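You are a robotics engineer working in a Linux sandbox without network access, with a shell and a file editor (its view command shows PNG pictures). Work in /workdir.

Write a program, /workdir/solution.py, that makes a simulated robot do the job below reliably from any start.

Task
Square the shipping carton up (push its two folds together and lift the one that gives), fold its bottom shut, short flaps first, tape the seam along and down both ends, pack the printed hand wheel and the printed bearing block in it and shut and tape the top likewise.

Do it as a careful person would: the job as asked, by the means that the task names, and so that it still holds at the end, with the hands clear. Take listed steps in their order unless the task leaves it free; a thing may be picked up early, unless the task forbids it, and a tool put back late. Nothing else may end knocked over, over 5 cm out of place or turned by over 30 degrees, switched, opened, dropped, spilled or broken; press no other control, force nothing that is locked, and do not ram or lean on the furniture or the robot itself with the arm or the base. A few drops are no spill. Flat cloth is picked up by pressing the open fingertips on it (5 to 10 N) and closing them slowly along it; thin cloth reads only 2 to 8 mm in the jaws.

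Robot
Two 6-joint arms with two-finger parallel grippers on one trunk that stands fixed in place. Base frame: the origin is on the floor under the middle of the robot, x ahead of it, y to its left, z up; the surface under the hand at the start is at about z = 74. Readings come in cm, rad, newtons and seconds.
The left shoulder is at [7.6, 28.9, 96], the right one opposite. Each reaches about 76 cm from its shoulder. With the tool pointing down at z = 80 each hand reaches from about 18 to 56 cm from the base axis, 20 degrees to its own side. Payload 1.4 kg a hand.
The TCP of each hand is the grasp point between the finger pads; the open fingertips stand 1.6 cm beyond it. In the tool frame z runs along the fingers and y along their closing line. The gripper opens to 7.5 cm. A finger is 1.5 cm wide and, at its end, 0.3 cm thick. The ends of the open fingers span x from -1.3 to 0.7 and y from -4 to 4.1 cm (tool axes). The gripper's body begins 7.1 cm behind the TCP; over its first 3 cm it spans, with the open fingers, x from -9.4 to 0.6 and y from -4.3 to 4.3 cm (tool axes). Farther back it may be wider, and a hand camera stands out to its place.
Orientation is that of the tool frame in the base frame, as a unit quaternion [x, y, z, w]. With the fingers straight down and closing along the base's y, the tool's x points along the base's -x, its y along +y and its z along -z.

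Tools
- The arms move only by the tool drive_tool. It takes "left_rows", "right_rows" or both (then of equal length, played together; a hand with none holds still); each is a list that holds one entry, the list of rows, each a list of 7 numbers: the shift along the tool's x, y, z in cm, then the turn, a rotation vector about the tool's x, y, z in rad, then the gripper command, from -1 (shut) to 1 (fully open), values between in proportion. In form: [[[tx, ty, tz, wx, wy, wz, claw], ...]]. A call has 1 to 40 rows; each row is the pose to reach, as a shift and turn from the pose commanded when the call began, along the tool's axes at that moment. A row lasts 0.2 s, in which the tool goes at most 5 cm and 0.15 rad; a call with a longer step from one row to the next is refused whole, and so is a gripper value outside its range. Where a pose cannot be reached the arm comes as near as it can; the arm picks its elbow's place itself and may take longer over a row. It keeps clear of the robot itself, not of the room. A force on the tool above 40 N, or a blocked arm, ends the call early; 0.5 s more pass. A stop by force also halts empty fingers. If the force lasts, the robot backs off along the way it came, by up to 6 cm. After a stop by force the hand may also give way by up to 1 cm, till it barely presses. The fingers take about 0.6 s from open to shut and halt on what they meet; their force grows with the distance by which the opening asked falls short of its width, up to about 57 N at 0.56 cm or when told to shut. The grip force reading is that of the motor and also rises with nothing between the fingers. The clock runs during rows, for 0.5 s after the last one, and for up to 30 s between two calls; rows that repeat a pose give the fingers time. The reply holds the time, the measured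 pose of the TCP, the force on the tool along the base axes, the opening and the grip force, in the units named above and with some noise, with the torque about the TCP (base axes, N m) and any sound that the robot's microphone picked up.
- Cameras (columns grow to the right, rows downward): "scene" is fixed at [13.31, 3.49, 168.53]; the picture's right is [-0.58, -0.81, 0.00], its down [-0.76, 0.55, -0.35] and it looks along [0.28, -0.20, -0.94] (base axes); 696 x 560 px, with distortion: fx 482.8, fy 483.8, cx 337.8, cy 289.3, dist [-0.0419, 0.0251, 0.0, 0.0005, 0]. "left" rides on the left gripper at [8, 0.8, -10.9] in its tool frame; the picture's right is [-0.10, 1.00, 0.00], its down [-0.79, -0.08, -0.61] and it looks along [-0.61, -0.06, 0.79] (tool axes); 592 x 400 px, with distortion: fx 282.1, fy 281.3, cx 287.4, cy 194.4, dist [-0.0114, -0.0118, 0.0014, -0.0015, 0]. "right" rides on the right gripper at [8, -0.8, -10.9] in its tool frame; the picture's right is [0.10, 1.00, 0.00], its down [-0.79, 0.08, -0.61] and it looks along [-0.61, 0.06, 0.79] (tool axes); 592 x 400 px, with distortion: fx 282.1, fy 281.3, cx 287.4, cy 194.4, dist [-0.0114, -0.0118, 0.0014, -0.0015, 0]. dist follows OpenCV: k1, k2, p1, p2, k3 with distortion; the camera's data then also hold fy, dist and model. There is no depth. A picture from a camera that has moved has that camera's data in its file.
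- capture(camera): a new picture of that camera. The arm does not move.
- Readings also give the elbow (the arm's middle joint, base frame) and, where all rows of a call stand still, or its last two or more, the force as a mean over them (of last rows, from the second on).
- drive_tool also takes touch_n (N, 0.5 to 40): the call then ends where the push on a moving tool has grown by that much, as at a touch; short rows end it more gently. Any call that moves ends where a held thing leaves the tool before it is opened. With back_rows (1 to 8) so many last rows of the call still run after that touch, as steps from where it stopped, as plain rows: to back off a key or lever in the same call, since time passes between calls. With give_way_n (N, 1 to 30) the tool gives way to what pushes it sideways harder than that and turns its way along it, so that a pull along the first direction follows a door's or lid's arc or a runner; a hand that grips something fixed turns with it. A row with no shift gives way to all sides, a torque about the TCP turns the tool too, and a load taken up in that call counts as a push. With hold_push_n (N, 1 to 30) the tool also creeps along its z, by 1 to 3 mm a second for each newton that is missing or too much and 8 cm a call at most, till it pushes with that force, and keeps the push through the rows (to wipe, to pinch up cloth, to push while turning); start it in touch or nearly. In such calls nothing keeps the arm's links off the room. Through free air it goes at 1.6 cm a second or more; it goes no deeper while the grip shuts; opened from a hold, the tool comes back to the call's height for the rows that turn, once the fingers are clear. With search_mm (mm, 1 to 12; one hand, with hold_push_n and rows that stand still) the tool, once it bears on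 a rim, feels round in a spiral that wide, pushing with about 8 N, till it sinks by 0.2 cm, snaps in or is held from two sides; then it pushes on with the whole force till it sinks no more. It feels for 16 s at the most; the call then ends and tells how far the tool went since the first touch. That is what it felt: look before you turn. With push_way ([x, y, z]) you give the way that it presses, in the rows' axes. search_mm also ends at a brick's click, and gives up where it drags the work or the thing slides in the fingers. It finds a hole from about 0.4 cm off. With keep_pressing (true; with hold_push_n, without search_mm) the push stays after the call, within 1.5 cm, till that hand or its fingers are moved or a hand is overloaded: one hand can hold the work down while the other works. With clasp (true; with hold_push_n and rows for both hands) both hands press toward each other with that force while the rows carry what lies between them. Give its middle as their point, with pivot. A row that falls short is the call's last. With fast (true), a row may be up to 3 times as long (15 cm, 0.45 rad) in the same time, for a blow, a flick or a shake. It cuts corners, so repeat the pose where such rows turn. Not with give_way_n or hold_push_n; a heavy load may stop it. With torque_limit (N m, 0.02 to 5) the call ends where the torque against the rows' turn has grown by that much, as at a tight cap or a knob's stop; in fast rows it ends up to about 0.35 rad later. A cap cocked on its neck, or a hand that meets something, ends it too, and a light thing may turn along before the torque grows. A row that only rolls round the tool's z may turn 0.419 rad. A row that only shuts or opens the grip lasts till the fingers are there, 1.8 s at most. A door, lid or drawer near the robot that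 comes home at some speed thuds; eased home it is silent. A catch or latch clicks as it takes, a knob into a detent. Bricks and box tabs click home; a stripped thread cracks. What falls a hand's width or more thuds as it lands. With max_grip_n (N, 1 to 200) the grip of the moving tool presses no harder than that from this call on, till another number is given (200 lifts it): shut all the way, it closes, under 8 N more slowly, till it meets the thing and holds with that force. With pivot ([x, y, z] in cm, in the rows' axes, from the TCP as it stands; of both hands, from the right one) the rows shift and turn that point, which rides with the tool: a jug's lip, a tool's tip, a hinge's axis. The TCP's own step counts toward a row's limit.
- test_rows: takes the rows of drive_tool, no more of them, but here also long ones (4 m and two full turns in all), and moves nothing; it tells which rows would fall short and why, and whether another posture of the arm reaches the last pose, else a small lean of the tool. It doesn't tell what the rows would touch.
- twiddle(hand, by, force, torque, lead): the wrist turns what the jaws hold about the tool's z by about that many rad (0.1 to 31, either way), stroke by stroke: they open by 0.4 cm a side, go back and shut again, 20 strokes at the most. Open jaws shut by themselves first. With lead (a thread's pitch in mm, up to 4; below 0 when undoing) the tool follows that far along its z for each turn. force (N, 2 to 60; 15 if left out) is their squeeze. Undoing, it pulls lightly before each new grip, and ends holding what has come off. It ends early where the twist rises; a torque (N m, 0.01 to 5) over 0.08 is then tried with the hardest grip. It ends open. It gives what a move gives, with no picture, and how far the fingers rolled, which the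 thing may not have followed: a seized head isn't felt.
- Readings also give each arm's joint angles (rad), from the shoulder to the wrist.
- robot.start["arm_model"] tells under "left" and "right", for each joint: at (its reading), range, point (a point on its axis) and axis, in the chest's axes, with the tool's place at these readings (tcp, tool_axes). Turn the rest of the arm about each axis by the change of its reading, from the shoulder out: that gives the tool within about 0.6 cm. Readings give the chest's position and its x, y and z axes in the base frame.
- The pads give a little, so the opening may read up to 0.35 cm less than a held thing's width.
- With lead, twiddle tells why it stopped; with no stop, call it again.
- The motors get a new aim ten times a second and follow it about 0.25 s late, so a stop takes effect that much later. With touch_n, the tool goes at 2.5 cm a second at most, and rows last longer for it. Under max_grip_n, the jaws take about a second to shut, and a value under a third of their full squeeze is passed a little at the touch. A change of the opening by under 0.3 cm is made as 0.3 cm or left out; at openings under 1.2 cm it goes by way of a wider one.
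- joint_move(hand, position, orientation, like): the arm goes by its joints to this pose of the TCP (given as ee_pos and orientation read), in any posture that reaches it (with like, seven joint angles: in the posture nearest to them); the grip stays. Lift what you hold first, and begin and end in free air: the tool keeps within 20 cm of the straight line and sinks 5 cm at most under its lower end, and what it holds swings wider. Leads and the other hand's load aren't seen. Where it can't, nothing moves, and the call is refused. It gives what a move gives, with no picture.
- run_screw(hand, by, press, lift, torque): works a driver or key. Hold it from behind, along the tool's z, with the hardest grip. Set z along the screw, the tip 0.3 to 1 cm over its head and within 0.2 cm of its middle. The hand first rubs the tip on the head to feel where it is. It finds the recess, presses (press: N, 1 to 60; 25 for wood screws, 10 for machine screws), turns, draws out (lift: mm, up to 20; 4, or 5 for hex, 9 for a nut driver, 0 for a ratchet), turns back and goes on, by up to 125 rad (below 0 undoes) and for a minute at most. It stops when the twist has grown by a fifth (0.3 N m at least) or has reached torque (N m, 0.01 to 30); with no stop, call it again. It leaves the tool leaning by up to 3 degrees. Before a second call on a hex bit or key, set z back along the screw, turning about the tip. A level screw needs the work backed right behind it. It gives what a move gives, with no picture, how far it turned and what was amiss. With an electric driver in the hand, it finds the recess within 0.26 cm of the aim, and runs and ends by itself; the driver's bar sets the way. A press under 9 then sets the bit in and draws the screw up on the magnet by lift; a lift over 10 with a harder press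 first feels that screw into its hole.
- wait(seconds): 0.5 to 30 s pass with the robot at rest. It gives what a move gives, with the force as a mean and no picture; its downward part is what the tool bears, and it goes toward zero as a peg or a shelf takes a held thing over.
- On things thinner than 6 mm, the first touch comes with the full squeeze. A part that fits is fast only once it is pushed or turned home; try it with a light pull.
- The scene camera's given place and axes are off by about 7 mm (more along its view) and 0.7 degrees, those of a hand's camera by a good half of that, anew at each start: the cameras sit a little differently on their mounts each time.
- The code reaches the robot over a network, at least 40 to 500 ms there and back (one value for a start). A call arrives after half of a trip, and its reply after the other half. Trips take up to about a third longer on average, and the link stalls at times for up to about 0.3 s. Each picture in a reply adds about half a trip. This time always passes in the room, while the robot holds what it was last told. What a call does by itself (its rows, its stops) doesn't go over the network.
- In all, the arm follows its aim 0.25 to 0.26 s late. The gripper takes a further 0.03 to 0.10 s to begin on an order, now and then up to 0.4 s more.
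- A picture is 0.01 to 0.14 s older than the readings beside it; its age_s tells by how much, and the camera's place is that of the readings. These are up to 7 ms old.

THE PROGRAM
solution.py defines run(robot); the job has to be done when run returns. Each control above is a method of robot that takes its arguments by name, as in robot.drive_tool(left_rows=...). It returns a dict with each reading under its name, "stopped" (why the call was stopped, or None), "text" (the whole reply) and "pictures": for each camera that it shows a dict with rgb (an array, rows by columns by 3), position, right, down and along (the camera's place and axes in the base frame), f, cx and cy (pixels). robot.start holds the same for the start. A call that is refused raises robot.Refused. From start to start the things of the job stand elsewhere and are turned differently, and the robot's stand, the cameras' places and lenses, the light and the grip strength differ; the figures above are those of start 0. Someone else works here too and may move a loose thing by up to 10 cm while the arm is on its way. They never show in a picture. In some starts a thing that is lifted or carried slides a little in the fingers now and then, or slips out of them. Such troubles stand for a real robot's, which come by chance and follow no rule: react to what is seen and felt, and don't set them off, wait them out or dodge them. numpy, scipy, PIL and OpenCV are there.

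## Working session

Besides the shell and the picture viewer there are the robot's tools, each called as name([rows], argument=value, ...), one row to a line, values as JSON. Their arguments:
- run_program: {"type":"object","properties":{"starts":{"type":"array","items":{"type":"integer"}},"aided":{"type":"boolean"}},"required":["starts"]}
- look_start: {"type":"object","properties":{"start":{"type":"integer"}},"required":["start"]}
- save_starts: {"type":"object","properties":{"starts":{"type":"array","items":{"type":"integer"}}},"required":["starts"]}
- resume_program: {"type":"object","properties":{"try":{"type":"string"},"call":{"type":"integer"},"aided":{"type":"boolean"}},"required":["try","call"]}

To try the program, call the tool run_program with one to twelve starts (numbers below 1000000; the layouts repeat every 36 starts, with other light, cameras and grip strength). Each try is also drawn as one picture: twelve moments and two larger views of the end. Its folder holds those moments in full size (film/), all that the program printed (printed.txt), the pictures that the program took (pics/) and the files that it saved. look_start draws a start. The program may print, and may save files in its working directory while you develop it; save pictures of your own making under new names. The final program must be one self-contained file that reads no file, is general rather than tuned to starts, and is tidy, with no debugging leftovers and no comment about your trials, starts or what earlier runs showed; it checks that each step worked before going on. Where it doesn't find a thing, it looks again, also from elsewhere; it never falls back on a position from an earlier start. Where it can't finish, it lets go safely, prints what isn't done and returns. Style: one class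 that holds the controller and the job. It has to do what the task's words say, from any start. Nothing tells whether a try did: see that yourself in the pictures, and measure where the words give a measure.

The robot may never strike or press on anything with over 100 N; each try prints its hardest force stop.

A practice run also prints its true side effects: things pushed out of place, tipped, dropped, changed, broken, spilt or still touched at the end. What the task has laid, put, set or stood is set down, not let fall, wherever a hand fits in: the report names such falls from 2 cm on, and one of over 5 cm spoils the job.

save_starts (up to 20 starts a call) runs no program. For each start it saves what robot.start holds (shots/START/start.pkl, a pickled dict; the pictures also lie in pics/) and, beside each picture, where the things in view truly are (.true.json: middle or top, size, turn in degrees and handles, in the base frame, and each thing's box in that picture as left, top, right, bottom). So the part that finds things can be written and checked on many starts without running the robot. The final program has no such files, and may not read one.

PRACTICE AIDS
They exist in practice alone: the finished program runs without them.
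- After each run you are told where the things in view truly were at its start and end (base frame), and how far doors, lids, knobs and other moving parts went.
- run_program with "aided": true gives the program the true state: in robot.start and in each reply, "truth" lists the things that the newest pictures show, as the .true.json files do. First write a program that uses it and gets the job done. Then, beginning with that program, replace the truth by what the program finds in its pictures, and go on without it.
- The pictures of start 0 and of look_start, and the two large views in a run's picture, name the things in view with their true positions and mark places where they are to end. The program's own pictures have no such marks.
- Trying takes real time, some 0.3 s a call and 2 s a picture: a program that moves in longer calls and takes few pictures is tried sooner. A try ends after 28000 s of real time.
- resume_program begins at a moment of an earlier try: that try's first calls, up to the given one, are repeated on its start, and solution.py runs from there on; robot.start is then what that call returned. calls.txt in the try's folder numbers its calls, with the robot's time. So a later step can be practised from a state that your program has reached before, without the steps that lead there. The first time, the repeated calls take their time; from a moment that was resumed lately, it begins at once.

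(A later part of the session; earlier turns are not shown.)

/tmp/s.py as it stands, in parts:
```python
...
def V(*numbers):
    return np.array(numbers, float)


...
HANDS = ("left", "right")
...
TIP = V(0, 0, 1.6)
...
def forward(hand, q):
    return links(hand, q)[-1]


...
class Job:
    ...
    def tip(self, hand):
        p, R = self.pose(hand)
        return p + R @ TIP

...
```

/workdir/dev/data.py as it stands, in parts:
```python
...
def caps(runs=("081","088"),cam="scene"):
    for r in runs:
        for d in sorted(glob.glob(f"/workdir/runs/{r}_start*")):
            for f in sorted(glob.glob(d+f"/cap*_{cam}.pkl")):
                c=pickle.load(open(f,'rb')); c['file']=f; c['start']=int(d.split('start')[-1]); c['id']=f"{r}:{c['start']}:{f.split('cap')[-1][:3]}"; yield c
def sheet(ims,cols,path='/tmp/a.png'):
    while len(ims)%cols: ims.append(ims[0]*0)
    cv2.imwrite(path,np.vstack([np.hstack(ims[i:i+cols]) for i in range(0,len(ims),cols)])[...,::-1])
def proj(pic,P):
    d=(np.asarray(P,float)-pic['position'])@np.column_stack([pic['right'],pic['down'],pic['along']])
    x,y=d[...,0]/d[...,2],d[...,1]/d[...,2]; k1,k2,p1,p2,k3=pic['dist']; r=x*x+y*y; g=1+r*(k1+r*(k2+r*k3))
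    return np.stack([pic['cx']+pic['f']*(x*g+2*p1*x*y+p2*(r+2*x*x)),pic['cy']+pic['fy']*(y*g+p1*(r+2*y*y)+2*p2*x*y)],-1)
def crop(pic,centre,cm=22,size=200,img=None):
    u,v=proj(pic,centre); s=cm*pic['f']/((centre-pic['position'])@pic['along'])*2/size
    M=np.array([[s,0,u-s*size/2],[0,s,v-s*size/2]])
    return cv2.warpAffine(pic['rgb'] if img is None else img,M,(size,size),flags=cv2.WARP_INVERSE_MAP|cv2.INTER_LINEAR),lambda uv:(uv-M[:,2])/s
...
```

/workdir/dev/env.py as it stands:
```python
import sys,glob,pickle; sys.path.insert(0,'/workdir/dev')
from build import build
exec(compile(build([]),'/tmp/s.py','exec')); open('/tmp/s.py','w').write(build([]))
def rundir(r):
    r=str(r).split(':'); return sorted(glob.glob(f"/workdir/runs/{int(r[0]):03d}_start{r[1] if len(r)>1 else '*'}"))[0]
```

```bash
cd /workdir && cat src/5_tape.py dev/devx.py dev/build.py dev/data.py
```

```text
    # ---------------------------------------------------------------- the tape gun

    def gun_pose(self, gun, hold, grip=GUN_GRIP):
        return gun.centre + Rz(gun.yaw) @ grip, Rz(gun.yaw) @ hold

    @staticmethod
    def gun_load(hold, grip):
        return np.column_stack([(GUN_BALLS[:, :3] - grip) @ hold, GUN_BALLS[:, 3]])

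    def taping_ease(self, gun):
        """How well the right hand can take the gun for taping as it lies."""
        pose = self.gun_pose(gun, GUN_HOLD)
        return self.ease("right", [pose, self.above(pose, 8)], 5.2, ("gun", "arm"))

    def take_gun(self, hold, grip=GUN_GRIP):
        for _ in range(4):
            planned = self.things["gun"]
            self.travel({"right": (*self.above(self.gun_pose(planned, hold, grip), 8), 6.5)})
            gun = self.things["gun"] = self.see_close("right", "gun")
            if np.linalg.norm(gun.centre - planned.centre) > 2.5:
                raise Trouble("the gun was moved")
            pose = self.gun_pose(gun, hold, grip)
            self.follow({"right": [self.above(pose, 5), pose]}, speed=1.5)
            if 1.5 < self.grip(0, "right") < 3.2:
                del self.things["gun"]
                self.load["right"] = self.gun_load(hold, grip)
                return gun
            self.follow({"right": [(*pose, 6.5), self.above(pose, 8)]})
        raise Trouble("the gun could not be gripped")

    def carrying(self, pose, hold, grip, share=1.0):
        return pushing("right", pose, ((GUN_MIDDLE - grip) @ hold, share * GUN_WEIGHT * Z))

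    def set_gun_down(self, gun, hold, grip=GUN_GRIP):
        pose = self.gun_pose(gun, hold, grip)
        self.follow({"right": [self.carrying((pose[0] + 0.6 * Z, pose[1]), hold, grip), pose]}, speed=1)
        self.let_go("right", "gun")
        self.things["gun"] = gun
        self.follow({"right": [self.above(pose, 8)]}, hold=0)

    def swivel_gun(self, goal):
        """Takes the gun from its handle's end and lays it at the goal."""
        gun, options = self.things["gun"], []
        for pitch, roll, back in product((0, 12, 24, 36), (0, -10, -20), (0, 2.5)):
            hold, grip = Rx(roll) @ Ry(-pitch) @ DOWN, GUN_GRIP - back * X
            poses = [self.gun_pose(place, hold, grip) for place in (gun, goal)]
            ease = self.ease("right", poses + [self.above(pose, 8) for pose in poses], 5.2, ("gun", "arm"))
            options.append((ease - pitch / 200 - back / 10 + roll / 50, hold, grip))
        _, hold, grip = max(options, key=lambda option: option[0])
        gun = self.take_gun(hold, grip)
        first, last = (self.gun_pose(place, hold, grip) for place in (gun, goal))
        self.follow({"right": [self.carrying((p + 2 * Z, R), hold, grip) for p, R in
                               (first, between(first, last, 0.5), last)]}, speed=1.2, turn=0.09, hold=0)
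        self.set_gun_down(goal, hold, grip)

    def ready_gun(self):
        """Lays the gun so that the hand gets the grip that taping needs."""
        gun = self.things["gun"]
        if self.taping_ease(gun) > 0.5:
            return
        handle, options = gun.centre + Rz(gun.yaw) @ GUN_GRIP, []
        handle[0] = min(handle[0], max(self.edge + 11, 33))
        for yaw in range(20, 85, 5):
            goal = Thing(handle - Rz(yaw) @ GUN_GRIP, yaw)
            options.append((self.taping_ease(goal) - yaw / 1000, goal))
        self.swivel_gun(max(options, key=lambda option: option[0])[1])

    def put_gun_back(self):
        self.swivel_gun(self.gun_home)

    # ---------------------------------------------------------------- taping

    def seam_axes(self):
        """Axes along the seam away from the robot, to its left and up."""
        return Rz(self.long_axis())

    def roller_pose(self, place, pitch):
        """The hand's pose that puts the gun's roller at a place, given in the seam's axes from the middle of the top."""
        gun = self.seam_axes() @ Ry(pitch) @ Rx(90)
        return self.rim() + BOARD / 2 * Z + self.seam_axes() @ place + gun @ (GUN_GRIP - ROLLER), gun @ GUN_HOLD

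    def roller_command(self, place, pitch, force=(0, 0, 0)):
        return pushing("right", self.roller_pose(place + self.trim + self.offset, pitch),
                       ((GUN_MIDDLE - GUN_GRIP) @ GUN_HOLD, GUN_WEIGHT * Z),
                       ((ROLLER - GUN_GRIP) @ GUN_HOLD, self.seam_axes() @ force))

    def roller(self):
        """Where the readings put the roller, in the seam's axes."""
        p, R = self.pose("right")
        return (p + R @ GUN_HOLD.T @ (ROLLER - GUN_GRIP) - self.rim() - BOARD / 2 * Z) @ self.seam_axes() - self.offset

    def roll(self, place, pitch, force=(0, 0, 0), steer=(1, 1, 1), tries=1, speed=0.8):
        """Moves the roller and corrects its place along the axes that are steered. Counts the rips of drawn tape."""
        rips = 0
        for _ in range(tries):
            self.follow({"right": [self.roller_command(place, pitch, force)]}, speed=speed)
            rips += self.heard.count("rip")
            error = (place - self.roller()) * steer
            self.trim = np.clip(self.trim + 0.7 * error, -2.5, 2.5)
            if np.abs(error).max() < 0.3:
                break
        return rips

    def feel(self, place, pitch, toward, force=2.5):
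        """Pushes the gun on a face of the carton that it should meet at this place, and corrects the offset by that."""
        for depth in (0, 1.5, 3):
            self.roll(place + depth * toward, pitch, force * toward, 1 - np.abs(toward))
            beyond = (self.roller() - place) @ toward
            if beyond < depth + 0.6:
                self.offset = self.offset + beyond * toward
                return
        raise Trouble("the gun does not meet the carton")

    def gun_joints(self, way):
        """The right arm's joint angles along a way of the roller, and the least room to their limits."""
        solved = [inverse("right", self.roller_pose(V(*place), pitch)) for *place, pitch in way]
        return np.array([q for q, _ in solved]), min(reach for _, reach in solved)

    def press_seam(self, along, stops, skews, way):
        """Ease and commands, one for each (height, force, opening), for the left hand to bear on both long flaps
        while the gun goes its way."""
        right, options = self.gun_joints(way)[0], []
        for skew, tilt in product(skews, (42, 50, 58)):
            R = leaning(heading(self.long_axis() + skew), tilt)
            poses = [(*touching("left", self.rim() + self.seam_axes() @ V(along, 0, BOARD / 2 + height), R, -force * Z,
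                                V(0.6, 0, 1.6)), width) for height, force, width in stops]
            left = np.tile(inverse("left", poses[-1])[0], (len(way), 1))
            room = self.clearance("left", left, stops[-1][2], ("carton",), right).min()
            options.append((min(self.ease("left", poses), room / 2 + 0.5) + room / 1000, poses))
        return max(options, key=lambda option: option[0])

    def flap_press(self):
        return self.press_seam(-3, ((7, 0, 7.5), (4, 0, 7.5), (2, 6, 7), (0, 15, 5)), (-25,), FAR_WAY)

    def anchor_press(self):
        return self.press_seam(5, ((5, 0, 1.5), (0.3, 0, 1.5), (0, 8, 1.5), (0, 17, 1.5)), (-75, -60, -45), NEAR_WAY)

    def tape(self):
        """Holds the long flaps down and rolls tape up the far wall, along the seam and down the near wall."""
        self.give_room("right")
        rest = self.take_gun(GUN_HOLD)
        self.follow({"right": [self.carrying((self.aim["right"][0] + 7 * Z, self.aim["right"][1]), GUN_HOLD, GUN_GRIP)]},
                    speed=1.2, hold=0)
        for _ in range(3):
            hold = self.flap_press()[1]
            self.travel({"left": hold[0]})
            if not self.moved():
                break
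        self.follow({"left": hold[1:]}, speed=1)
        if self.tip("left")[2] > self.rim()[2] + 2.4:
            raise Trouble("the long flaps don't lie flat")
        self.set_flaps(1, 90)
        self.feel_for_carton()
        self.tape_wall(REACH, 88, -4.5 * X, (-2.6, -4, -5.2, -4, -2.6, -0.9))
        self.tape_far_end()
        self.follow({"left": [hold[1][:2], hold[0][:2]]}, speed=1.5, hold=0)
        self.travel({"left": self.shifted("left", self.seam_axes() @ V(-2, 20, 2))})
        self.tape_top(np.arange(7.6, -7.8, -0.9))
        self.roll_top(-7.7, 2)
        anchor = self.anchor_press()[1]
        self.travel({"left": anchor[0]})
        self.follow({"left": anchor[1:]}, speed=1)
        self.tape_near_end()
        self.tape_wall(-REACH, 36, V(4.2, 0, -0.5), (-2.6, -1.2, -2.6, -4, -5.2))
        self.roll(V(-REACH - 2, 0, -5), 46, steer=(0, 0, 0))
        self.follow({"right": [self.roller_command(V(-REACH - 2, 0, 8), 60)]}, speed=1.5)
        self.follow({"left": anchor[1::-1]}, hold=0)
        self.give_room("right")
        pose = self.gun_pose(rest, GUN_HOLD)
        self.travel({"right": self.carrying((pose[0] + 7 * Z, pose[1]), GUN_HOLD, GUN_GRIP)}, speed=2.5)
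        self.set_gun_down(rest, GUN_HOLD)
        self.see_carton()

    def tape_wall(self, along, pitch, force, heights):
        """Rolls up and down a wall, and again a little to the side until the tape rips all the way."""
        middle, total = self.offset[1], 0
        for attempt, aside in enumerate(ASIDE):
            self.offset[1] = middle + aside
            if attempt:
                self.roll(V(along + np.sign(along) * 0.8, 0, heights[0]), pitch, tries=2)
            rips = sum(self.roll(V(along, 0, height), pitch, force, (0, 1, 1)) for height in heights)
            total += rips
            if rips >= 3:
                return
        if total < 4:
            raise Trouble("the tape does not take on the end wall")
        self.offset[1] = middle

    def feel_for_carton(self):
        """Touches the carton's top and far wall with the gun, to learn how far off the readings are."""
        self.trim, self.offset = np.zeros(3), np.zeros(3)
        self.travel({"right": self.roller_command(V(7.5, -6, 5), 86)}, speed=2.5)
        self.roll(V(7.5, -6, 3.2), 86)
        self.feel(V(7.5, -6, ROLLER_RADIUS), 86, -Z, 3.5)
        self.follow({"right": [self.roller_command(place, 87) for place in (V(7.5, -6, 3), V(REACH + 2, 0, 3))]}, hold=0)
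        self.roll(V(REACH + 2, 0, -3), 88, tries=2, speed=1.5)
        self.feel(V(REACH, 0, -3), 88, -X)

    def roll_top(self, along, force=7):
        """Rolls to a place on the seam. Gives the count of rips, or None if the roller has dropped over an edge."""
        pitch = np.interp(along, (-11, -9.5, -7, -2, 3, 9), (36, 42, 50, 65, 78, 83))
        rips = self.roll(V(along, 0, ROLLER_RADIUS), pitch, -force * Z, (1, 1, 0))
        drop = ROLLER_RADIUS + 0.5 - self.roller()[2]
        if drop < 1:
            self.offset[2] -= drop
            return rips

    def land(self, along, pitch):
        """Sets the roller on the seam from above."""
        self.roll(V(along, 0, 3.2), pitch, tries=2)
        self.roll(V(along, 0, ROLLER_RADIUS), pitch, -3.5 * Z, (1, 1, 0))
        self.offset[2] += self.roller()[2] - ROLLER_RADIUS

    def tape_far_end(self):
        """Lifts the roller over the far edge, sets it down and rolls back to that edge."""
        def climb():
            self.trim[0] = 0
            self.roll(V(REACH + 0.8, 0, -0.5), 88, steer=(0, 1, 0))
            self.roll(V(REACH + 0.3, 0, 3.2), 86, tries=2)
            self.land(7.6, 83)
        climb()
        for along in (7.6, 8.4, 9.1, 9.7, 10.2):
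            if self.roll_top(along) is None:
                return climb()

    def tape_top(self, stops):
        """Rolls along the seam. Where the tape stops ripping, it goes back and tries a little to the side."""
        k, last, attempt, middle = 0, 1, 0, self.offset[1]
        while k < len(stops):
            if self.roll_top(stops[k]) and k >= last:
                last, attempt, middle = k, 0, self.offset[1]
            k += 1
            if k - last > 3:
                attempt = (attempt + 1) % len(ASIDE)
                self.offset[1] = middle + ASIDE[attempt]
                k, last = (last + 1, last) if attempt else (k, k - 1)

    def tape_near_end(self):
        """Rolls on until the roller drops over the near edge, and feels for the wall below it."""
        for along in np.arange(-7.7, -15, -0.7):
            if self.roll_top(along, 6) is None:
                break
        else:
            raise Trouble("the gun does not find the near edge")
        self.offset[0] += self.roller()[0] + REACH - 0.6
        self.trim[0] = 0
        self.roll(V(-REACH - 1.2, 0, -1.5), 36, steer=(1, 1, 0))
        self.roll(V(-REACH - 1.2, 0, -3), 36, tries=2)
        self.feel(V(-REACH, 0, -3), 36, X)

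    # ---------------------------------------------------------------- the job

    def steps(self):
        def shut(top):
            return [("turn", lambda: self.bring(self.stands[top][0], 90)) if top else ("square", self.square), ("fold short", lambda: self.fold(0)),
                    ("turn back", lambda: self.bring(*self.stands[top])), ("fold long", lambda: self.fold(1)),
                    ("ready gun", self.ready_gun), ("tape", self.tape)]
        return [("survey", lambda: (self.survey(), self.plan_stands())), ("make room", lambda: None), ("slide", self.slide), ("open", self.open_up),
                ("stand up", self.stand_up), *shut(False), ("tip over", self.tip_over), ("set upright", self.stand_up),
                ("pack block", lambda: self.pack("block")), ("pack wheel", lambda: self.pack("wheel")),
                *shut(True), ("put gun back", self.put_gun_back), ("clear", self.look)]

import pickle, base64, time, traceback
from scipy.optimize import least_squares
np.set_printoptions(precision=1, suppress=True, linewidth=200)
NAMES={"block":"printed bearing block","wheel":"printed hand wheel","gun":"red tape gun"}
class Spy:
    def __init__(s,robot,job): s.r=robot; s.start=robot.start; s.Refused=robot.Refused; s.n=CFG.get("call",0); s.job=job
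    def __getattr__(s,k):
        f=getattr(s.r,k)
        def g(**a):
            r=f(**a); s.n+=1; s.job.spy(k,a,r); return r
        return g
def things_of(r):
    t=r.get("truth"); t=t["things"] if isinstance(t,dict) else t
    return {x["name"]:x for x in t or []}
LAST=[2.0]
def true_carton(T,guess):
    obs=[]
    for k,w in enumerate(("front","left","back","right")):
        n="shipping carton"+("" if w=="front" else f" {w} wall")
        if n in T: obs.append((k,0,V(*T[n]["centre"])))
        for e,end in ((-1,"bottom"),(1,"top")):
            n=f"shipping carton {w} {end} flap"
            if n in T: obs.append((k,e,V(*T[n]["pivot"])))
    if len(obs)<5:
        if "shipping carton" not in T or "shipping carton inside" not in T: return None
        f=V(*T["shipping carton"]["centre"]); v=V(*T["shipping carton inside"]["top"])-f; a=-heading(T["shipping carton"]["yaw"])
        if abs(v@a)>1.5: return None
        R=Rot.align_vectors([a,unit(v)],[X,unit(V(0,7.6,-4.2))],weights=[1,5])[0].as_matrix(); sh=LAST[0]
        return Carton(f+SHORT*R@V(-cos(sh),sin(sh),0),R,sh,np.full((2,4),np.nan))
    ang={w:T.get(f"shipping carton {w} wall",{}).get("now") for w in ("left","right","back")}
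    sh=[a if w!="back" else 180-a for w,a in ang.items() if a is not None]
    def res(x,R0):
        R=Rot.from_rotvec(x[3:6]).as_matrix()@R0; d=V(-cos(x[6]),sin(x[6]),0)
        W=[-SHORT*d,LONG*X,SHORT*d,-LONG*X]
        return np.r_[np.concatenate([x[:3]+R@(W[k]+e*(4.8-.4*(k%2))*Z)-p for k,e,p in obs]),[(x[6]-s)*.3 for s in sh]]
    m=np.mean([o[2] for o in obs],0)
    fits=[(least_squares(res,np.r_[m,0,0,0,sh[0] if sh else 90],args=(R0,)),R0) for R0 in ([guess.axes,guess.axes@Rz(180)] if guess else [LYING,Rz(90)@LYING,Rz(-90)@LYING])]
    f,R0=min(fits,key=lambda f:f[0].cost); x=f.x
    fl=np.array([[T.get(f"shipping carton {w} {end} flap",{}).get("now",np.nan) for w in ("left","front","right","back")] for end in ("bottom","top")])
    LAST[0]=x[6]
    return Carton(x[:3],Rot.from_rotvec(x[3:6]).as_matrix()@R0,x[6],fl)
def show(c):
    k=np.argmax(abs(c.axes[2])); tilt=np.degrees(np.arccos(min(1,abs(c.axes[2,k]))))
    return f"c={c.centre} up={'+-'[int(c.axes[2,k]<0)]}{'abt'[k]} yaw={azimuth(c.axes[:,2 if k<2 else 0]):.0f} tilt={tilt:.0f} sh={c.shear:.0f} fl="+"|".join(" ".join("-" if np.isnan(v) else f"{v:.0f}" for v in r) for r in np.reshape(c.flaps,(2,-1)))
class Dev(Job):
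    def __init__(s,robot):
        s.T={}; s.flaps=np.zeros((2,4)); s.tag=""; s.k=0; s.eye=None
        super().__init__(Spy(robot,s)); s.T=things_of(robot.start)
        if CFG.get("state"): s.__dict__.update(pickle.loads(base64.b64decode(CFG["state"])))
        else: s.eye=V(*robot.start["pictures"]["scene"]["position"]); s.T0=s.T
    def spy(s,k,a,r):
        if "truth" in r: s.T=things_of(r)
        line=f"[{s.robot.n}] {k[:5]} t={r.get('time_s')}"
        if k=="drive_tool":
            for h in HANDS:
                if h+"_rows" in a: line+=f" {h[0]}{len(a[h+'_rows'][0])} {V(*r[h+'_ee_pos'])} F{V(*r[h+'_wrist_force'])} w{r[h+'_width']}"
        line+=" "+" ".join(l for l in r["text"].split("\n") if "heard" in l)+(" STOP "+r["stopped"][:120] if r.get("stopped") else "")
        if "reach" in r["text"]: line+="\n  # TEXT "+" ".join(l for l in r["text"].split("\n") if "reach" in l)[:400]; print(line)
        c=true_carton(s.T,s.carton) if s.carton else None
        if c: line+="\n        "+show(c); s.flaps=np.where(np.isnan(c.flaps),s.flaps,c.flaps)
        open("log.txt","a").write(line+"\n")
        if r.get("stopped"): print(line)
    def play(s,rows,**o):
        c=CFG.get("chunk")
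        if not c or "travel" in [t.name for t in traceback.extract_stack()[-3:]]: return super().play(rows,**o)
        for i in range(0,max(map(len,rows.values())),c): super().play({h:r[i:i+c] for h,r in rows.items()},**o)
    def travel(s,goals,*a,**k):
        super().travel(goals,*a,**k)
        for h in goals:
            d,r=apart(s.aim[h],s.reading(h))
            if (d>1.6 or r>.09) and s.load[h] is None: s.note("DRIFT",h,round(d,1),round(r,2)); print("DRIFT",s.tag,h,round(d,1),round(r,2))
    def note(s,*a):
        open("log.txt","a").write("  # "+" ".join(map(str,a))+"\n")
    def capture(s,camera):
        p=super().capture(camera)
        if p is not None: pickle.dump(dict(pic=p,truth=s.T,true=(lambda c:c and tuple(c))(true_carton(s.T,s.carton)),flaps=s.flaps,tag=s.tag,k=s.k,q={h:s.joints(h) for h in HANDS},read={h:s.reading(h) for h in HANDS},width={h:s.now[h+"_width"] for h in HANDS},load=s.load,carton=s.carton and tuple(s.carton),things={n:tuple(t) for n,t in s.things.items()}),open(f"cap{s.robot.n:03d}_{camera}.pkl","wb"))
        return p
    def true_thing(s,name):
        t=s.T.get(NAMES[name]); return t and Thing(V(*t["centre"]),t["yaw"])
    def roll(s,place,pitch,force=(0,0,0),*a,**k):
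        d=super().roll(place,pitch,force,*a,**k); g=s.T.get(NAMES["gun"]); c=true_carton(s.T,s.carton); x=""
        if g and c:
            G=s.pose("right")[1]@GUN_HOLD.T; az=s.long_axis()+wrap(azimuth(c.axes[:,0])-s.long_axis(),180)
            x=(V(*g["centre"])+G@ROLLER-c.centre-4.98*Z)@Rz(az)
            x[1]+=14.15*cos(pitch)*sin(wrap(g["yaw"]-azimuth(G[:,0]),180))*(pitch<80)
        s.note("ROLL",place,round(pitch),V(*force),"read",s.roller()+s.offset,"true~",x,"off",s.offset,"RIP"*d,"SNAP" if "snap" in s.heard else "")
        return d
    def feel(s,*a):
        super().feel(*a); s.note("FEEL",s.offset)
    def plan_stands(s):
        super().plan_stands(); print("st",*[f"{p[0]:.0f},{p[1]:.0f},{y}" for p,y in s.stands.values()],end=" ")
    def save(s,n):
        pickle.dump((s.robot.n,{k:(tuple(v) if k=="carton" and v else {n:tuple(t) for n,t in v.items()} if k=="things" else tuple(v) if k=="gun_home" and v else v) for k,v in s.__dict__.items() if k not in ("robot","now","T")}),open(f"state{n:02d}.pkl","wb"))
    def main(s):
        steps=s.steps(); t0=time.time()
        for s.k in range(CFG.get("first",0),min(len(steps),CFG.get("last",99)+1)):
            s.tag=steps[s.k][0]
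            s.save(s.k)
            s.note("STEP",s.k,s.tag)
            try: steps[s.k][1]()
            except Exception as e:
                tb=traceback.extract_tb(e.__traceback__)
                print(f"FAIL {s.k} {s.tag} call {s.robot.n}: {e!r} @"," > ".join(f"{t.name}:{t.lineno}" for t in tb[1:]))
                if not isinstance(e,Trouble): print(tb[-1].line)
                try: s.capture("scene")
                except Exception: pass
                return False
        s.save(s.k+1); print("DONE",s.k,s.robot.n,"t",round(s.now["time_s"]),"real",round(time.time()-t0)); return True
class Aided(Dev):
    def adopt(s):
        c=true_carton(s.T,s.carton)
        if c is None and s.carton is None:
            s.travel({"right":(V(35,-15,100),DOWN)}); s.capture("scene"); c=true_carton(s.T,s.carton)
        if c is None and s.carton is not None:
            for dz in (0,):
                s.travel({"right":(s.carton.centre*V(1,1,0)+V(-4,-4,104),leaning(X,15))}); s.capture("scene"); c=true_carton(s.T,s.carton)
        if c is None: raise Trouble("no carton in truth")
        s.note("SEEN",show(c),"WANT",s.carton and show(s.carton))
        k=np.argmax(abs(c.axes[2])); up=c.axes[:,k]*np.sign(c.axes[2,k])
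        R=Rot.align_vectors([Z],[up])[0].as_matrix()@c.axes
        if s.carton is not None:
            if R[:,0]@s.carton.axes[:,0]<0: R=R@Rz(180)
            if abs(R[2]@s.carton.axes[2])<.7 or up[2]<.95: raise Trouble("carton lies otherwise "+show(c))
        s.carton=resting(c.centre,R,c.shear,s.carton.flaps if s.carton else (0,0,0,0))
    def survey(s):
        m=true_carton(s.T0,None); g=None
        s.look(np.array([(x,y,TABLE) for x in (28,45,62) for y in range(-62,26,12)]))
        s.adopt()
        for n in NAMES: s.things[n]=s.true_thing(n) or s.look_gun()
        s.gun_home=s.things["gun"]
        key=min(CFG["edges"],key=lambda k:np.linalg.norm(V(*k)-np.r_[s.things["wheel"].centre[:2],s.things["block"].centre[:2]]))
        s.edge,s.side=CFG["edges"][key]; lf=s.T.get("carton leaflet")
        s.foot=lf["centre"][0]-10.5 if lf else s.edge+37; s.end=lf["centre"][1]+22 if lf else s.side-10
        for h in HANDS: s.show_fingers(h); s.capture(h)
        print("edge",s.edge,"side",s.side,"foot",round(s.foot,1),"gun",s.gun_home)
    def look_gun(s):
        s.travel({"right":(V(42,-50,95),Rz(-25)@leaning(X,20))}); s.capture("right"); return s.true_thing("gun")
    def see_carton(s):
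        s.look(); s.adopt()
        if 0:
            for k,(dx,dy,dz,yaw,tilt) in enumerate(((0,14,13,-90,25),)):
                s.travel({"left":(s.rim()+V(dx,dy,dz),Rz(yaw)@leaning(X,tilt)@Rz(0))}); s.capture("left")
            s.look()
    def moved(s):
        old=s.carton; s.capture("scene")
        if true_carton(s.T,old) is None: return False
        s.adopt()
        m=np.linalg.norm(old.centre-s.carton.centre)>1.5 or apart(old,s.carton)[1]>.1
        if m: print("MOVED carton",s.tag,s.carton.centre-old.centre)
        return m
    def see_close(s,hand,name):
        s.capture(hand); t=s.true_thing(name)
        if t is None: s.capture("scene"); t=s.true_thing(name)
        if t is None: s.note("not seen",name); return s.things[name]
        if np.linalg.norm(t.centre-s.things[name].centre)>1.5: print("MOVED",name,s.tag,t.centre-s.things[name].centre)
        return t
def run(robot):
    job=globals()[CFG.get("cls","Aided")](robot)
    if CFG.get("state"):
        job.carton=job.carton and Carton(*job.carton); LAST[0]=job.carton.shear if job.carton else 2; job.things={n:Thing(*t) for n,t in job.things.items()}
        if job.gun_home: job.gun_home=Thing(*job.gun_home)
    job.main()
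#!/usr/bin/env python3
# build.py [cls=Aided] [last=k] [run=NN first=k]
import sys,glob,pickle,base64; sys.path.insert(0,'/workdir/dev')
from lay import layout
def build(args):
    cfg={k:(int(v) if v.isdigit() else v) for k,v in (a.split('=') for a in args)}
    E=pickle.load(open('/workdir/dev/edges.pkl','rb')); E.update({4:(23.5,26),12:(30.2,30),17:(25.2,9),28:(24.5,20),33:(19.7,30)})
    cfg['edges']={}
    for s in range(36):
        T=layout(s); cfg['edges'][tuple(T['printed hand wheel']['centre'][:2]+T['printed bearing block']['centre'][:2])]=tuple(map(float,E[s]))
    if 'run' in cfg:
        run=glob.glob(f"/workdir/runs/{cfg['run']:03d}_start{cfg.get('start','*')}")[0]
        n,st=pickle.load(open(f"{run}/state{cfg['first']:02d}.pkl",'rb')); cfg['call']=n; cfg['state']=base64.b64encode(pickle.dumps(st)).decode()
        print("resume",run.split('/')[-1],"call",n)
    src="".join(open(f).read() for f in sorted(glob.glob('/workdir/src/[1-5]*.py')))+"\n"+f"CFG={cfg!r}\n"+open('/workdir/dev/devx.py').read()
    if 'exp' in cfg: src+="\n"+open(f"/workdir/dev/{cfg['exp']}.py").read()
    compile(src,'solution.py','exec'); return src
if __name__=="__main__": src=build(sys.argv[1:]); open('/workdir/solution.py','w').write(src)
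exec(open('/workdir/dev/env.py').read())
def caps(runs=("081","088"),cam="scene"):
    for r in runs:
        for d in sorted(glob.glob(f"/workdir/runs/{r}_start*")):
            for f in sorted(glob.glob(d+f"/cap*_{cam}.pkl")):
                c=pickle.load(open(f,'rb')); c['file']=f; c['start']=int(d.split('start')[-1]); c['id']=f"{r}:{c['start']}:{f.split('cap')[-1][:3]}"; yield c
def sheet(ims,cols,path='/tmp/a.png'):
    while len(ims)%cols: ims.append(ims[0]*0)
    cv2.imwrite(path,np.vstack([np.hstack(ims[i:i+cols]) for i in range(0,len(ims),cols)])[...,::-1])
def proj(pic,P):
    d=(np.asarray(P,float)-pic['position'])@np.column_stack([pic['right'],pic['down'],pic['along']])
    x,y=d[...,0]/d[...,2],d[...,1]/d[...,2]; k1,k2,p1,p2,k3=pic['dist']; r=x*x+y*y; g=1+r*(k1+r*(k2+r*k3))
    return np.stack([pic['cx']+pic['f']*(x*g+2*p1*x*y+p2*(r+2*x*x)),pic['cy']+pic['fy']*(y*g+p1*(r+2*y*y)+2*p2*x*y)],-1)
def crop(pic,centre,cm=22,size=200,img=None):
    u,v=proj(pic,centre); s=cm*pic['f']/((centre-pic['position'])@pic['along'])*2/size
    M=np.array([[s,0,u-s*size/2],[0,s,v-s*size/2]])
    return cv2.warpAffine(pic['rgb'] if img is None else img,M,(size,size),flags=cv2.WARP_INVERSE_MAP|cv2.INTER_LINEAR),lambda uv:(uv-M[:,2])/s
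def truec(c):
    if not c['true']: return None
    t=Carton(*c['true']); return t._replace(flaps=np.where(np.isnan(t.flaps),c['flaps'],t.flaps))
def start_pics(rng=range(36)):
    for s in rng:
        S=pickle.load(open(f'/workdir/shots/{s}/start.pkl','rb')); yield s,S
```

```bash
cd /workdir && sed -n 255,320p src/4_steps.py; cat dev/env.py dev/ed.py dev/cp.py dev/lg.py dev/lay.py; ls runs | tail -30; du -sh runs shots; df -h . | tail -1
```

```text
    def at_fold(self, hand, place, force=(0, 0, 0), tilt=35):
        """The command that puts the shut fingertips at a place beside the lying carton."""
        return (*touching(hand, place, self.fold_grip(hand, azimuth(self.carton.axes[:, 2]), tilt), force), 0)

    def set_on_table(self, hand, place):
        """Lowers the fingertips to a place on the table. Gives the place at which the hand feels it."""
        if not self.touch(hand, self.at_fold(hand, place - 1.5 * Z), 2.8):
            raise Trouble("the " + hand + " hand does not find the table")
        return self.tip(hand)

    def open_up(self):
        height = 0.8
        for _ in range(8):
            height += self.open_flat(height)
            self.see_carton()
            if self.carton.shear > 30:
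                return
            self.slide()
        raise Trouble("the carton does not open")

    def open_flat(self, height):
        """Pushes the two folds together, lifts the right one and carries it over the top. The right fingertips have
        to meet the fold at the height of its crease: gives how much higher to try next."""
        left, middle = self.carton.axes[:, 0], self.carton.centre * V(1, 1, 0) + TABLE * Z
        places = {hand: middle + SIDE[hand] * (LONG + SHORT + 1.6) * left for hand in HANDS}
        self.travel({hand: self.at_fold(hand, places[hand] + 4.5 * Z) for hand in HANDS})
        if self.moved():
            return 0
        corner, fold = (self.set_on_table(hand, places[hand]) for hand in HANDS)
        fold, start = fold + height * Z, fold
        self.follow({"left": [self.at_fold("left", corner, -3 * Z)], "right": [self.at_fold("right", fold + 0.3 * Z)]})
        for way in np.arange(0.35, 5.5, 0.35):
            self.follow({"right": [self.at_fold("right", fold + way * left)]}, hold=2)
            met = way > 1 and V(*self.now["right_wrist_force"]) @ left < -4
            if met:
                break
            fold[2] += np.clip(start[2] + height - self.tip("right")[2], -0.3, 0.3) * 0.6
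        fold, span = self.tip("right"), np.linalg.norm(self.tip("left") - self.tip("right"))

        def arc(angle, force, out=0):
            place = fold + 2 * SHORT * left + (2 * SHORT + out) * (Z * sin(angle) - left * cos(angle))
            return self.at_fold("right", place, force * unit(corner - place))
        if met:
            stops = ((0, 5), (7, 8), (10, 14), (10, 19), (20, 17), (34, 12))
            self.follow({"right": [arc(*stop) for stop in stops],
                         "left": [self.at_fold("left", corner, -3 * Z - 0.6 * force * left) for _, force in stops]}, speed=0.5, hold=2)
        stiff = met and np.linalg.norm(self.tip("left") - self.tip("right")) > span - 1.6
        if not met:
            way = [self.at_fold("right", fold + 4 * Z)]
        elif stiff:
            self.follow({"right": [arc(20, 8)], "left": [self.at_fold("left", corner, -2 * Z)]}, speed=1, hold=0)
            way = [arc(3, 3), arc(2, 0, 2), arc(15, 0, 3)]
        else:
            self.follow({"right": [arc(45, 6), arc(65, 2), arc(85, 2, -0.8), arc(107, 2, -1.2)],
                         "left": [self.at_fold("left", corner, -2 * Z, tilt) for tilt in (35, 40, 48, 52)]}, speed=1)
            self.wait(25)
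            way = [arc(85, 0, -0.8), arc(65, 0), arc(52, 0), arc(47, 0, 4)]
            self.carton = resting(corner - left * (LONG + 4.4), self.carton.axes, 55, self.carton.flaps)
        self.follow({"right": way}, speed=1, hold=0)
        self.follow({"left": [self.shifted("left", 2 * left + 4 * Z)]}, hold=0)
        return 0.15 if stiff else -0.1 if met else -0.23

    def stand_up(self):
        """Takes the lying carton by the uppermost flap of its near end and stands it on its far end."""
        carton, options = self.carton, []
        taped = carton.axes[0, 2] < 0
import sys,glob,pickle; sys.path.insert(0,'/workdir/dev')
from build import build
exec(compile(build([]),'/tmp/s.py','exec')); open('/tmp/s.py','w').write(build([]))
def rundir(r):
    r=str(r).split(':'); return sorted(glob.glob(f"/workdir/runs/{int(r[0]):03d}_start{r[1] if len(r)>1 else '*'}"))[0]
import re
def sub(f,a,b,n=1):
    f='/workdir/'+f; s=open(f).read(); assert s.count(a)>=1,(f,a); open(f,'w').write(s.replace(a,b) if n==0 else s.replace(a,b,n))
def meth(f,name,new):
    """replace a method (with its decorator) by new text"""
    f='/workdir/'+f; s=open(f).read()
    m=re.search(r"^(    @\w+\n)?    def "+name+r"\(.*?(?=^    def |^    @|^    # ----|^class |^def |\Z)",s,re.S|re.M); assert m,(f,name)
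    open(f,'w').write(s[:m.start()]+(new.strip('\n')+"\n\n" if new.strip() else "")+s[m.end():])
#!/usr/bin/env python3
# cp.py run[:start] name... : montage of cap pickles (number) or film frames (fN)
import sys,glob,cv2,pickle,numpy as np
r=sys.argv[1].split(':'); d=sorted(glob.glob(f"/workdir/runs/{int(r[0]):03d}_start{r[1] if len(r)>1 else '*'}"))[0]
def get(i):
    if i[0]=='f': return cv2.imread(sorted(glob.glob(d+'/film/*'))[int(i[1:])])
    f=sorted(glob.glob(d+'/cap*.pkl'))[-1] if i=='last' else glob.glob(d+f'/cap{int(i):03d}_*.pkl')[0]
    return pickle.load(open(f,'rb'))['pic']['rgb'][...,::-1]
ims=[get(i) for i in sys.argv[2:]]
W=560 if len(ims)>1 else 700
ims=[cv2.resize(np.clip(i*1.25,0,255).astype('u1'),(W,int(W*i.shape[0]/i.shape[1])),interpolation=cv2.INTER_AREA) for i in ims]
H=max(i.shape[0] for i in ims); ims=[cv2.copyMakeBorder(i,0,H-i.shape[0],0,0,0) for i in ims]
if len(ims)%2 and len(ims)>1: ims.append(ims[0]*0)
cv2.imwrite('/tmp/a.png',np.vstack([np.hstack(ims[i:i+2]) for i in range(0,len(ims),2)]))
#!/usr/bin/env python3
# lg.py run [start] first last : compact log of steps
import sys,glob,re
a=sys.argv[1:]; r=a[0].split(':'); d=sorted(glob.glob(f"/workdir/runs/{int(r[0]):03d}_start{r[1] if len(r)>1 else '*'}"))[0]
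lo,hi=(int(a[1]),int(a[2] if len(a)>2 and a[2].isdigit() else a[1])) if len(a)>1 and a[1].isdigit() else (0,99)
k=-1; last=None; out=[]
for l in open(d+'/log.txt'):
    l=re.sub(r'\s+',' ',l.strip()).replace('[ ','[').replace(' ]',']').replace('drive ','').replace('. ',' ').replace('.]',']')
    m=re.match(r'# STEP (\d+)',l)
    if m: k=int(m[1])
    if not lo<=k<=hi: continue
    if l.startswith('c=['):
        if l!=last and 'n' not in a: out[-1]+='  | '+l[2:].replace('tilt=0 ','').replace('up=','').replace('fl=','').replace('yaw=','y')
        last=l
    elif 'captu' in l: out.append('cap')
    else: out.append(re.sub(r't=\S+ ','',l).replace(' w0.0',''))
for l in out:
    if l=='cap' or ('n' in a and l[0]!='#' and 'STOP' not in l) or ('r' in a and not (l[0]=='#' or 'STOP' in l)) or ('c' in a and l[0]=='#' and 'STEP' not in l): continue
    print(l[:230])
import json,glob,numpy as np
def layout(s):
    T={}
    for c in ('scene','left','right'):
        d=json.load(open(f'/workdir/shots/{s}/pics/000_{c}.true.json'))
        for t in d['things']: T[t['name']]=t
    return T
if __name__=="__main__":
  for s in range(36):
    T=layout(s)
    if 'shipping carton' in T:
        c=T['shipping carton']; yaw=c['yaw']; y=np.radians(yaw); m=np.array(c['centre'][:2])+7.5*np.array([np.cos(y),np.sin(y)])
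    else:
        k=[n for n in T if 'carton' in n and 'axis' in T[n]]
        w=[n for n in k if n.endswith('back wall')]
        if w:
            a=T[w[0]]['axis']; yaw=np.degrees(np.arctan2(-a[1],-a[0]))-90; y=np.radians(yaw); m=np.array(T[w[0]]['centre'][:2])-7.5*np.array([np.cos(y),np.sin(y)])
        else: m=[0,0]; yaw=-90
    f=lambda n:(lambda t:"(%3.0f,%3.0f,%4.0f)"%(*t['centre'][:2],t.get('yaw',0)) if t else '      -       ')(T.get(n))
    lf=[f(n) for n in T if ('leaflet' in n or 'sheet' in n or 'instr' in n) and T[n]['centre'][1]>-45]
    print("%2d C(%3.0f,%3.0f,%4.0f)"%(s,*m,yaw+90),'W',f('printed hand wheel')[:8],'B',f('printed bearing block'),'G',f('red tape gun'),*lf)
071_start5
072_start27
073_start27
074_start9
075_start9
076_start9
077_start9
078_start9
079_start9
080_start9
081_start0
081_start11
081_start17
081_start27
081_start33
081_start7
082_start7
083_start7
084_start7
085_start7
086_start7
087_start7
088_start11
088_start12
088_start17
088_start2
088_start20
088_start27
088_start4
088_start7
1.8G	runs
132M	shots
/dev/vda        252G  3.4G   78G   5% /
```

```bash
cd /workdir && cat > /tmp/f1.py <<'EOF'
exec(open('/workdir/dev/data.py').read())
ims=[]
for c in caps(("088",)):
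    if c['k']!=0: continue
    for h in HANDS:
        if c['width'][h]<1:
            p,R=forward(h,c['q'][h]); tip=p+R@TIP
            if tip[2]>84: continue
            im,f=crop(c['pic'],tip-2*R[:,2],7,240); im=np.clip(im*1.3,0,255).astype('u1')
            for P in ((0,0,1.6),(0.7,0,1.6),(-0.7,0,1.6),(0,0,0),(0,0,-3)):
                u=f(proj(c['pic'],p+R@V(*P))); cv2.circle(im,tuple(np.int32(u)),2,(255,0,0),-1)
            cv2.putText(im,c['id']+h[0],(2,12),0,.45,(0,0,255)); ims.append(im)
sheet(ims[:16],4)
EOF
python3 /tmp/f1.py
```

```text
(no output)
```

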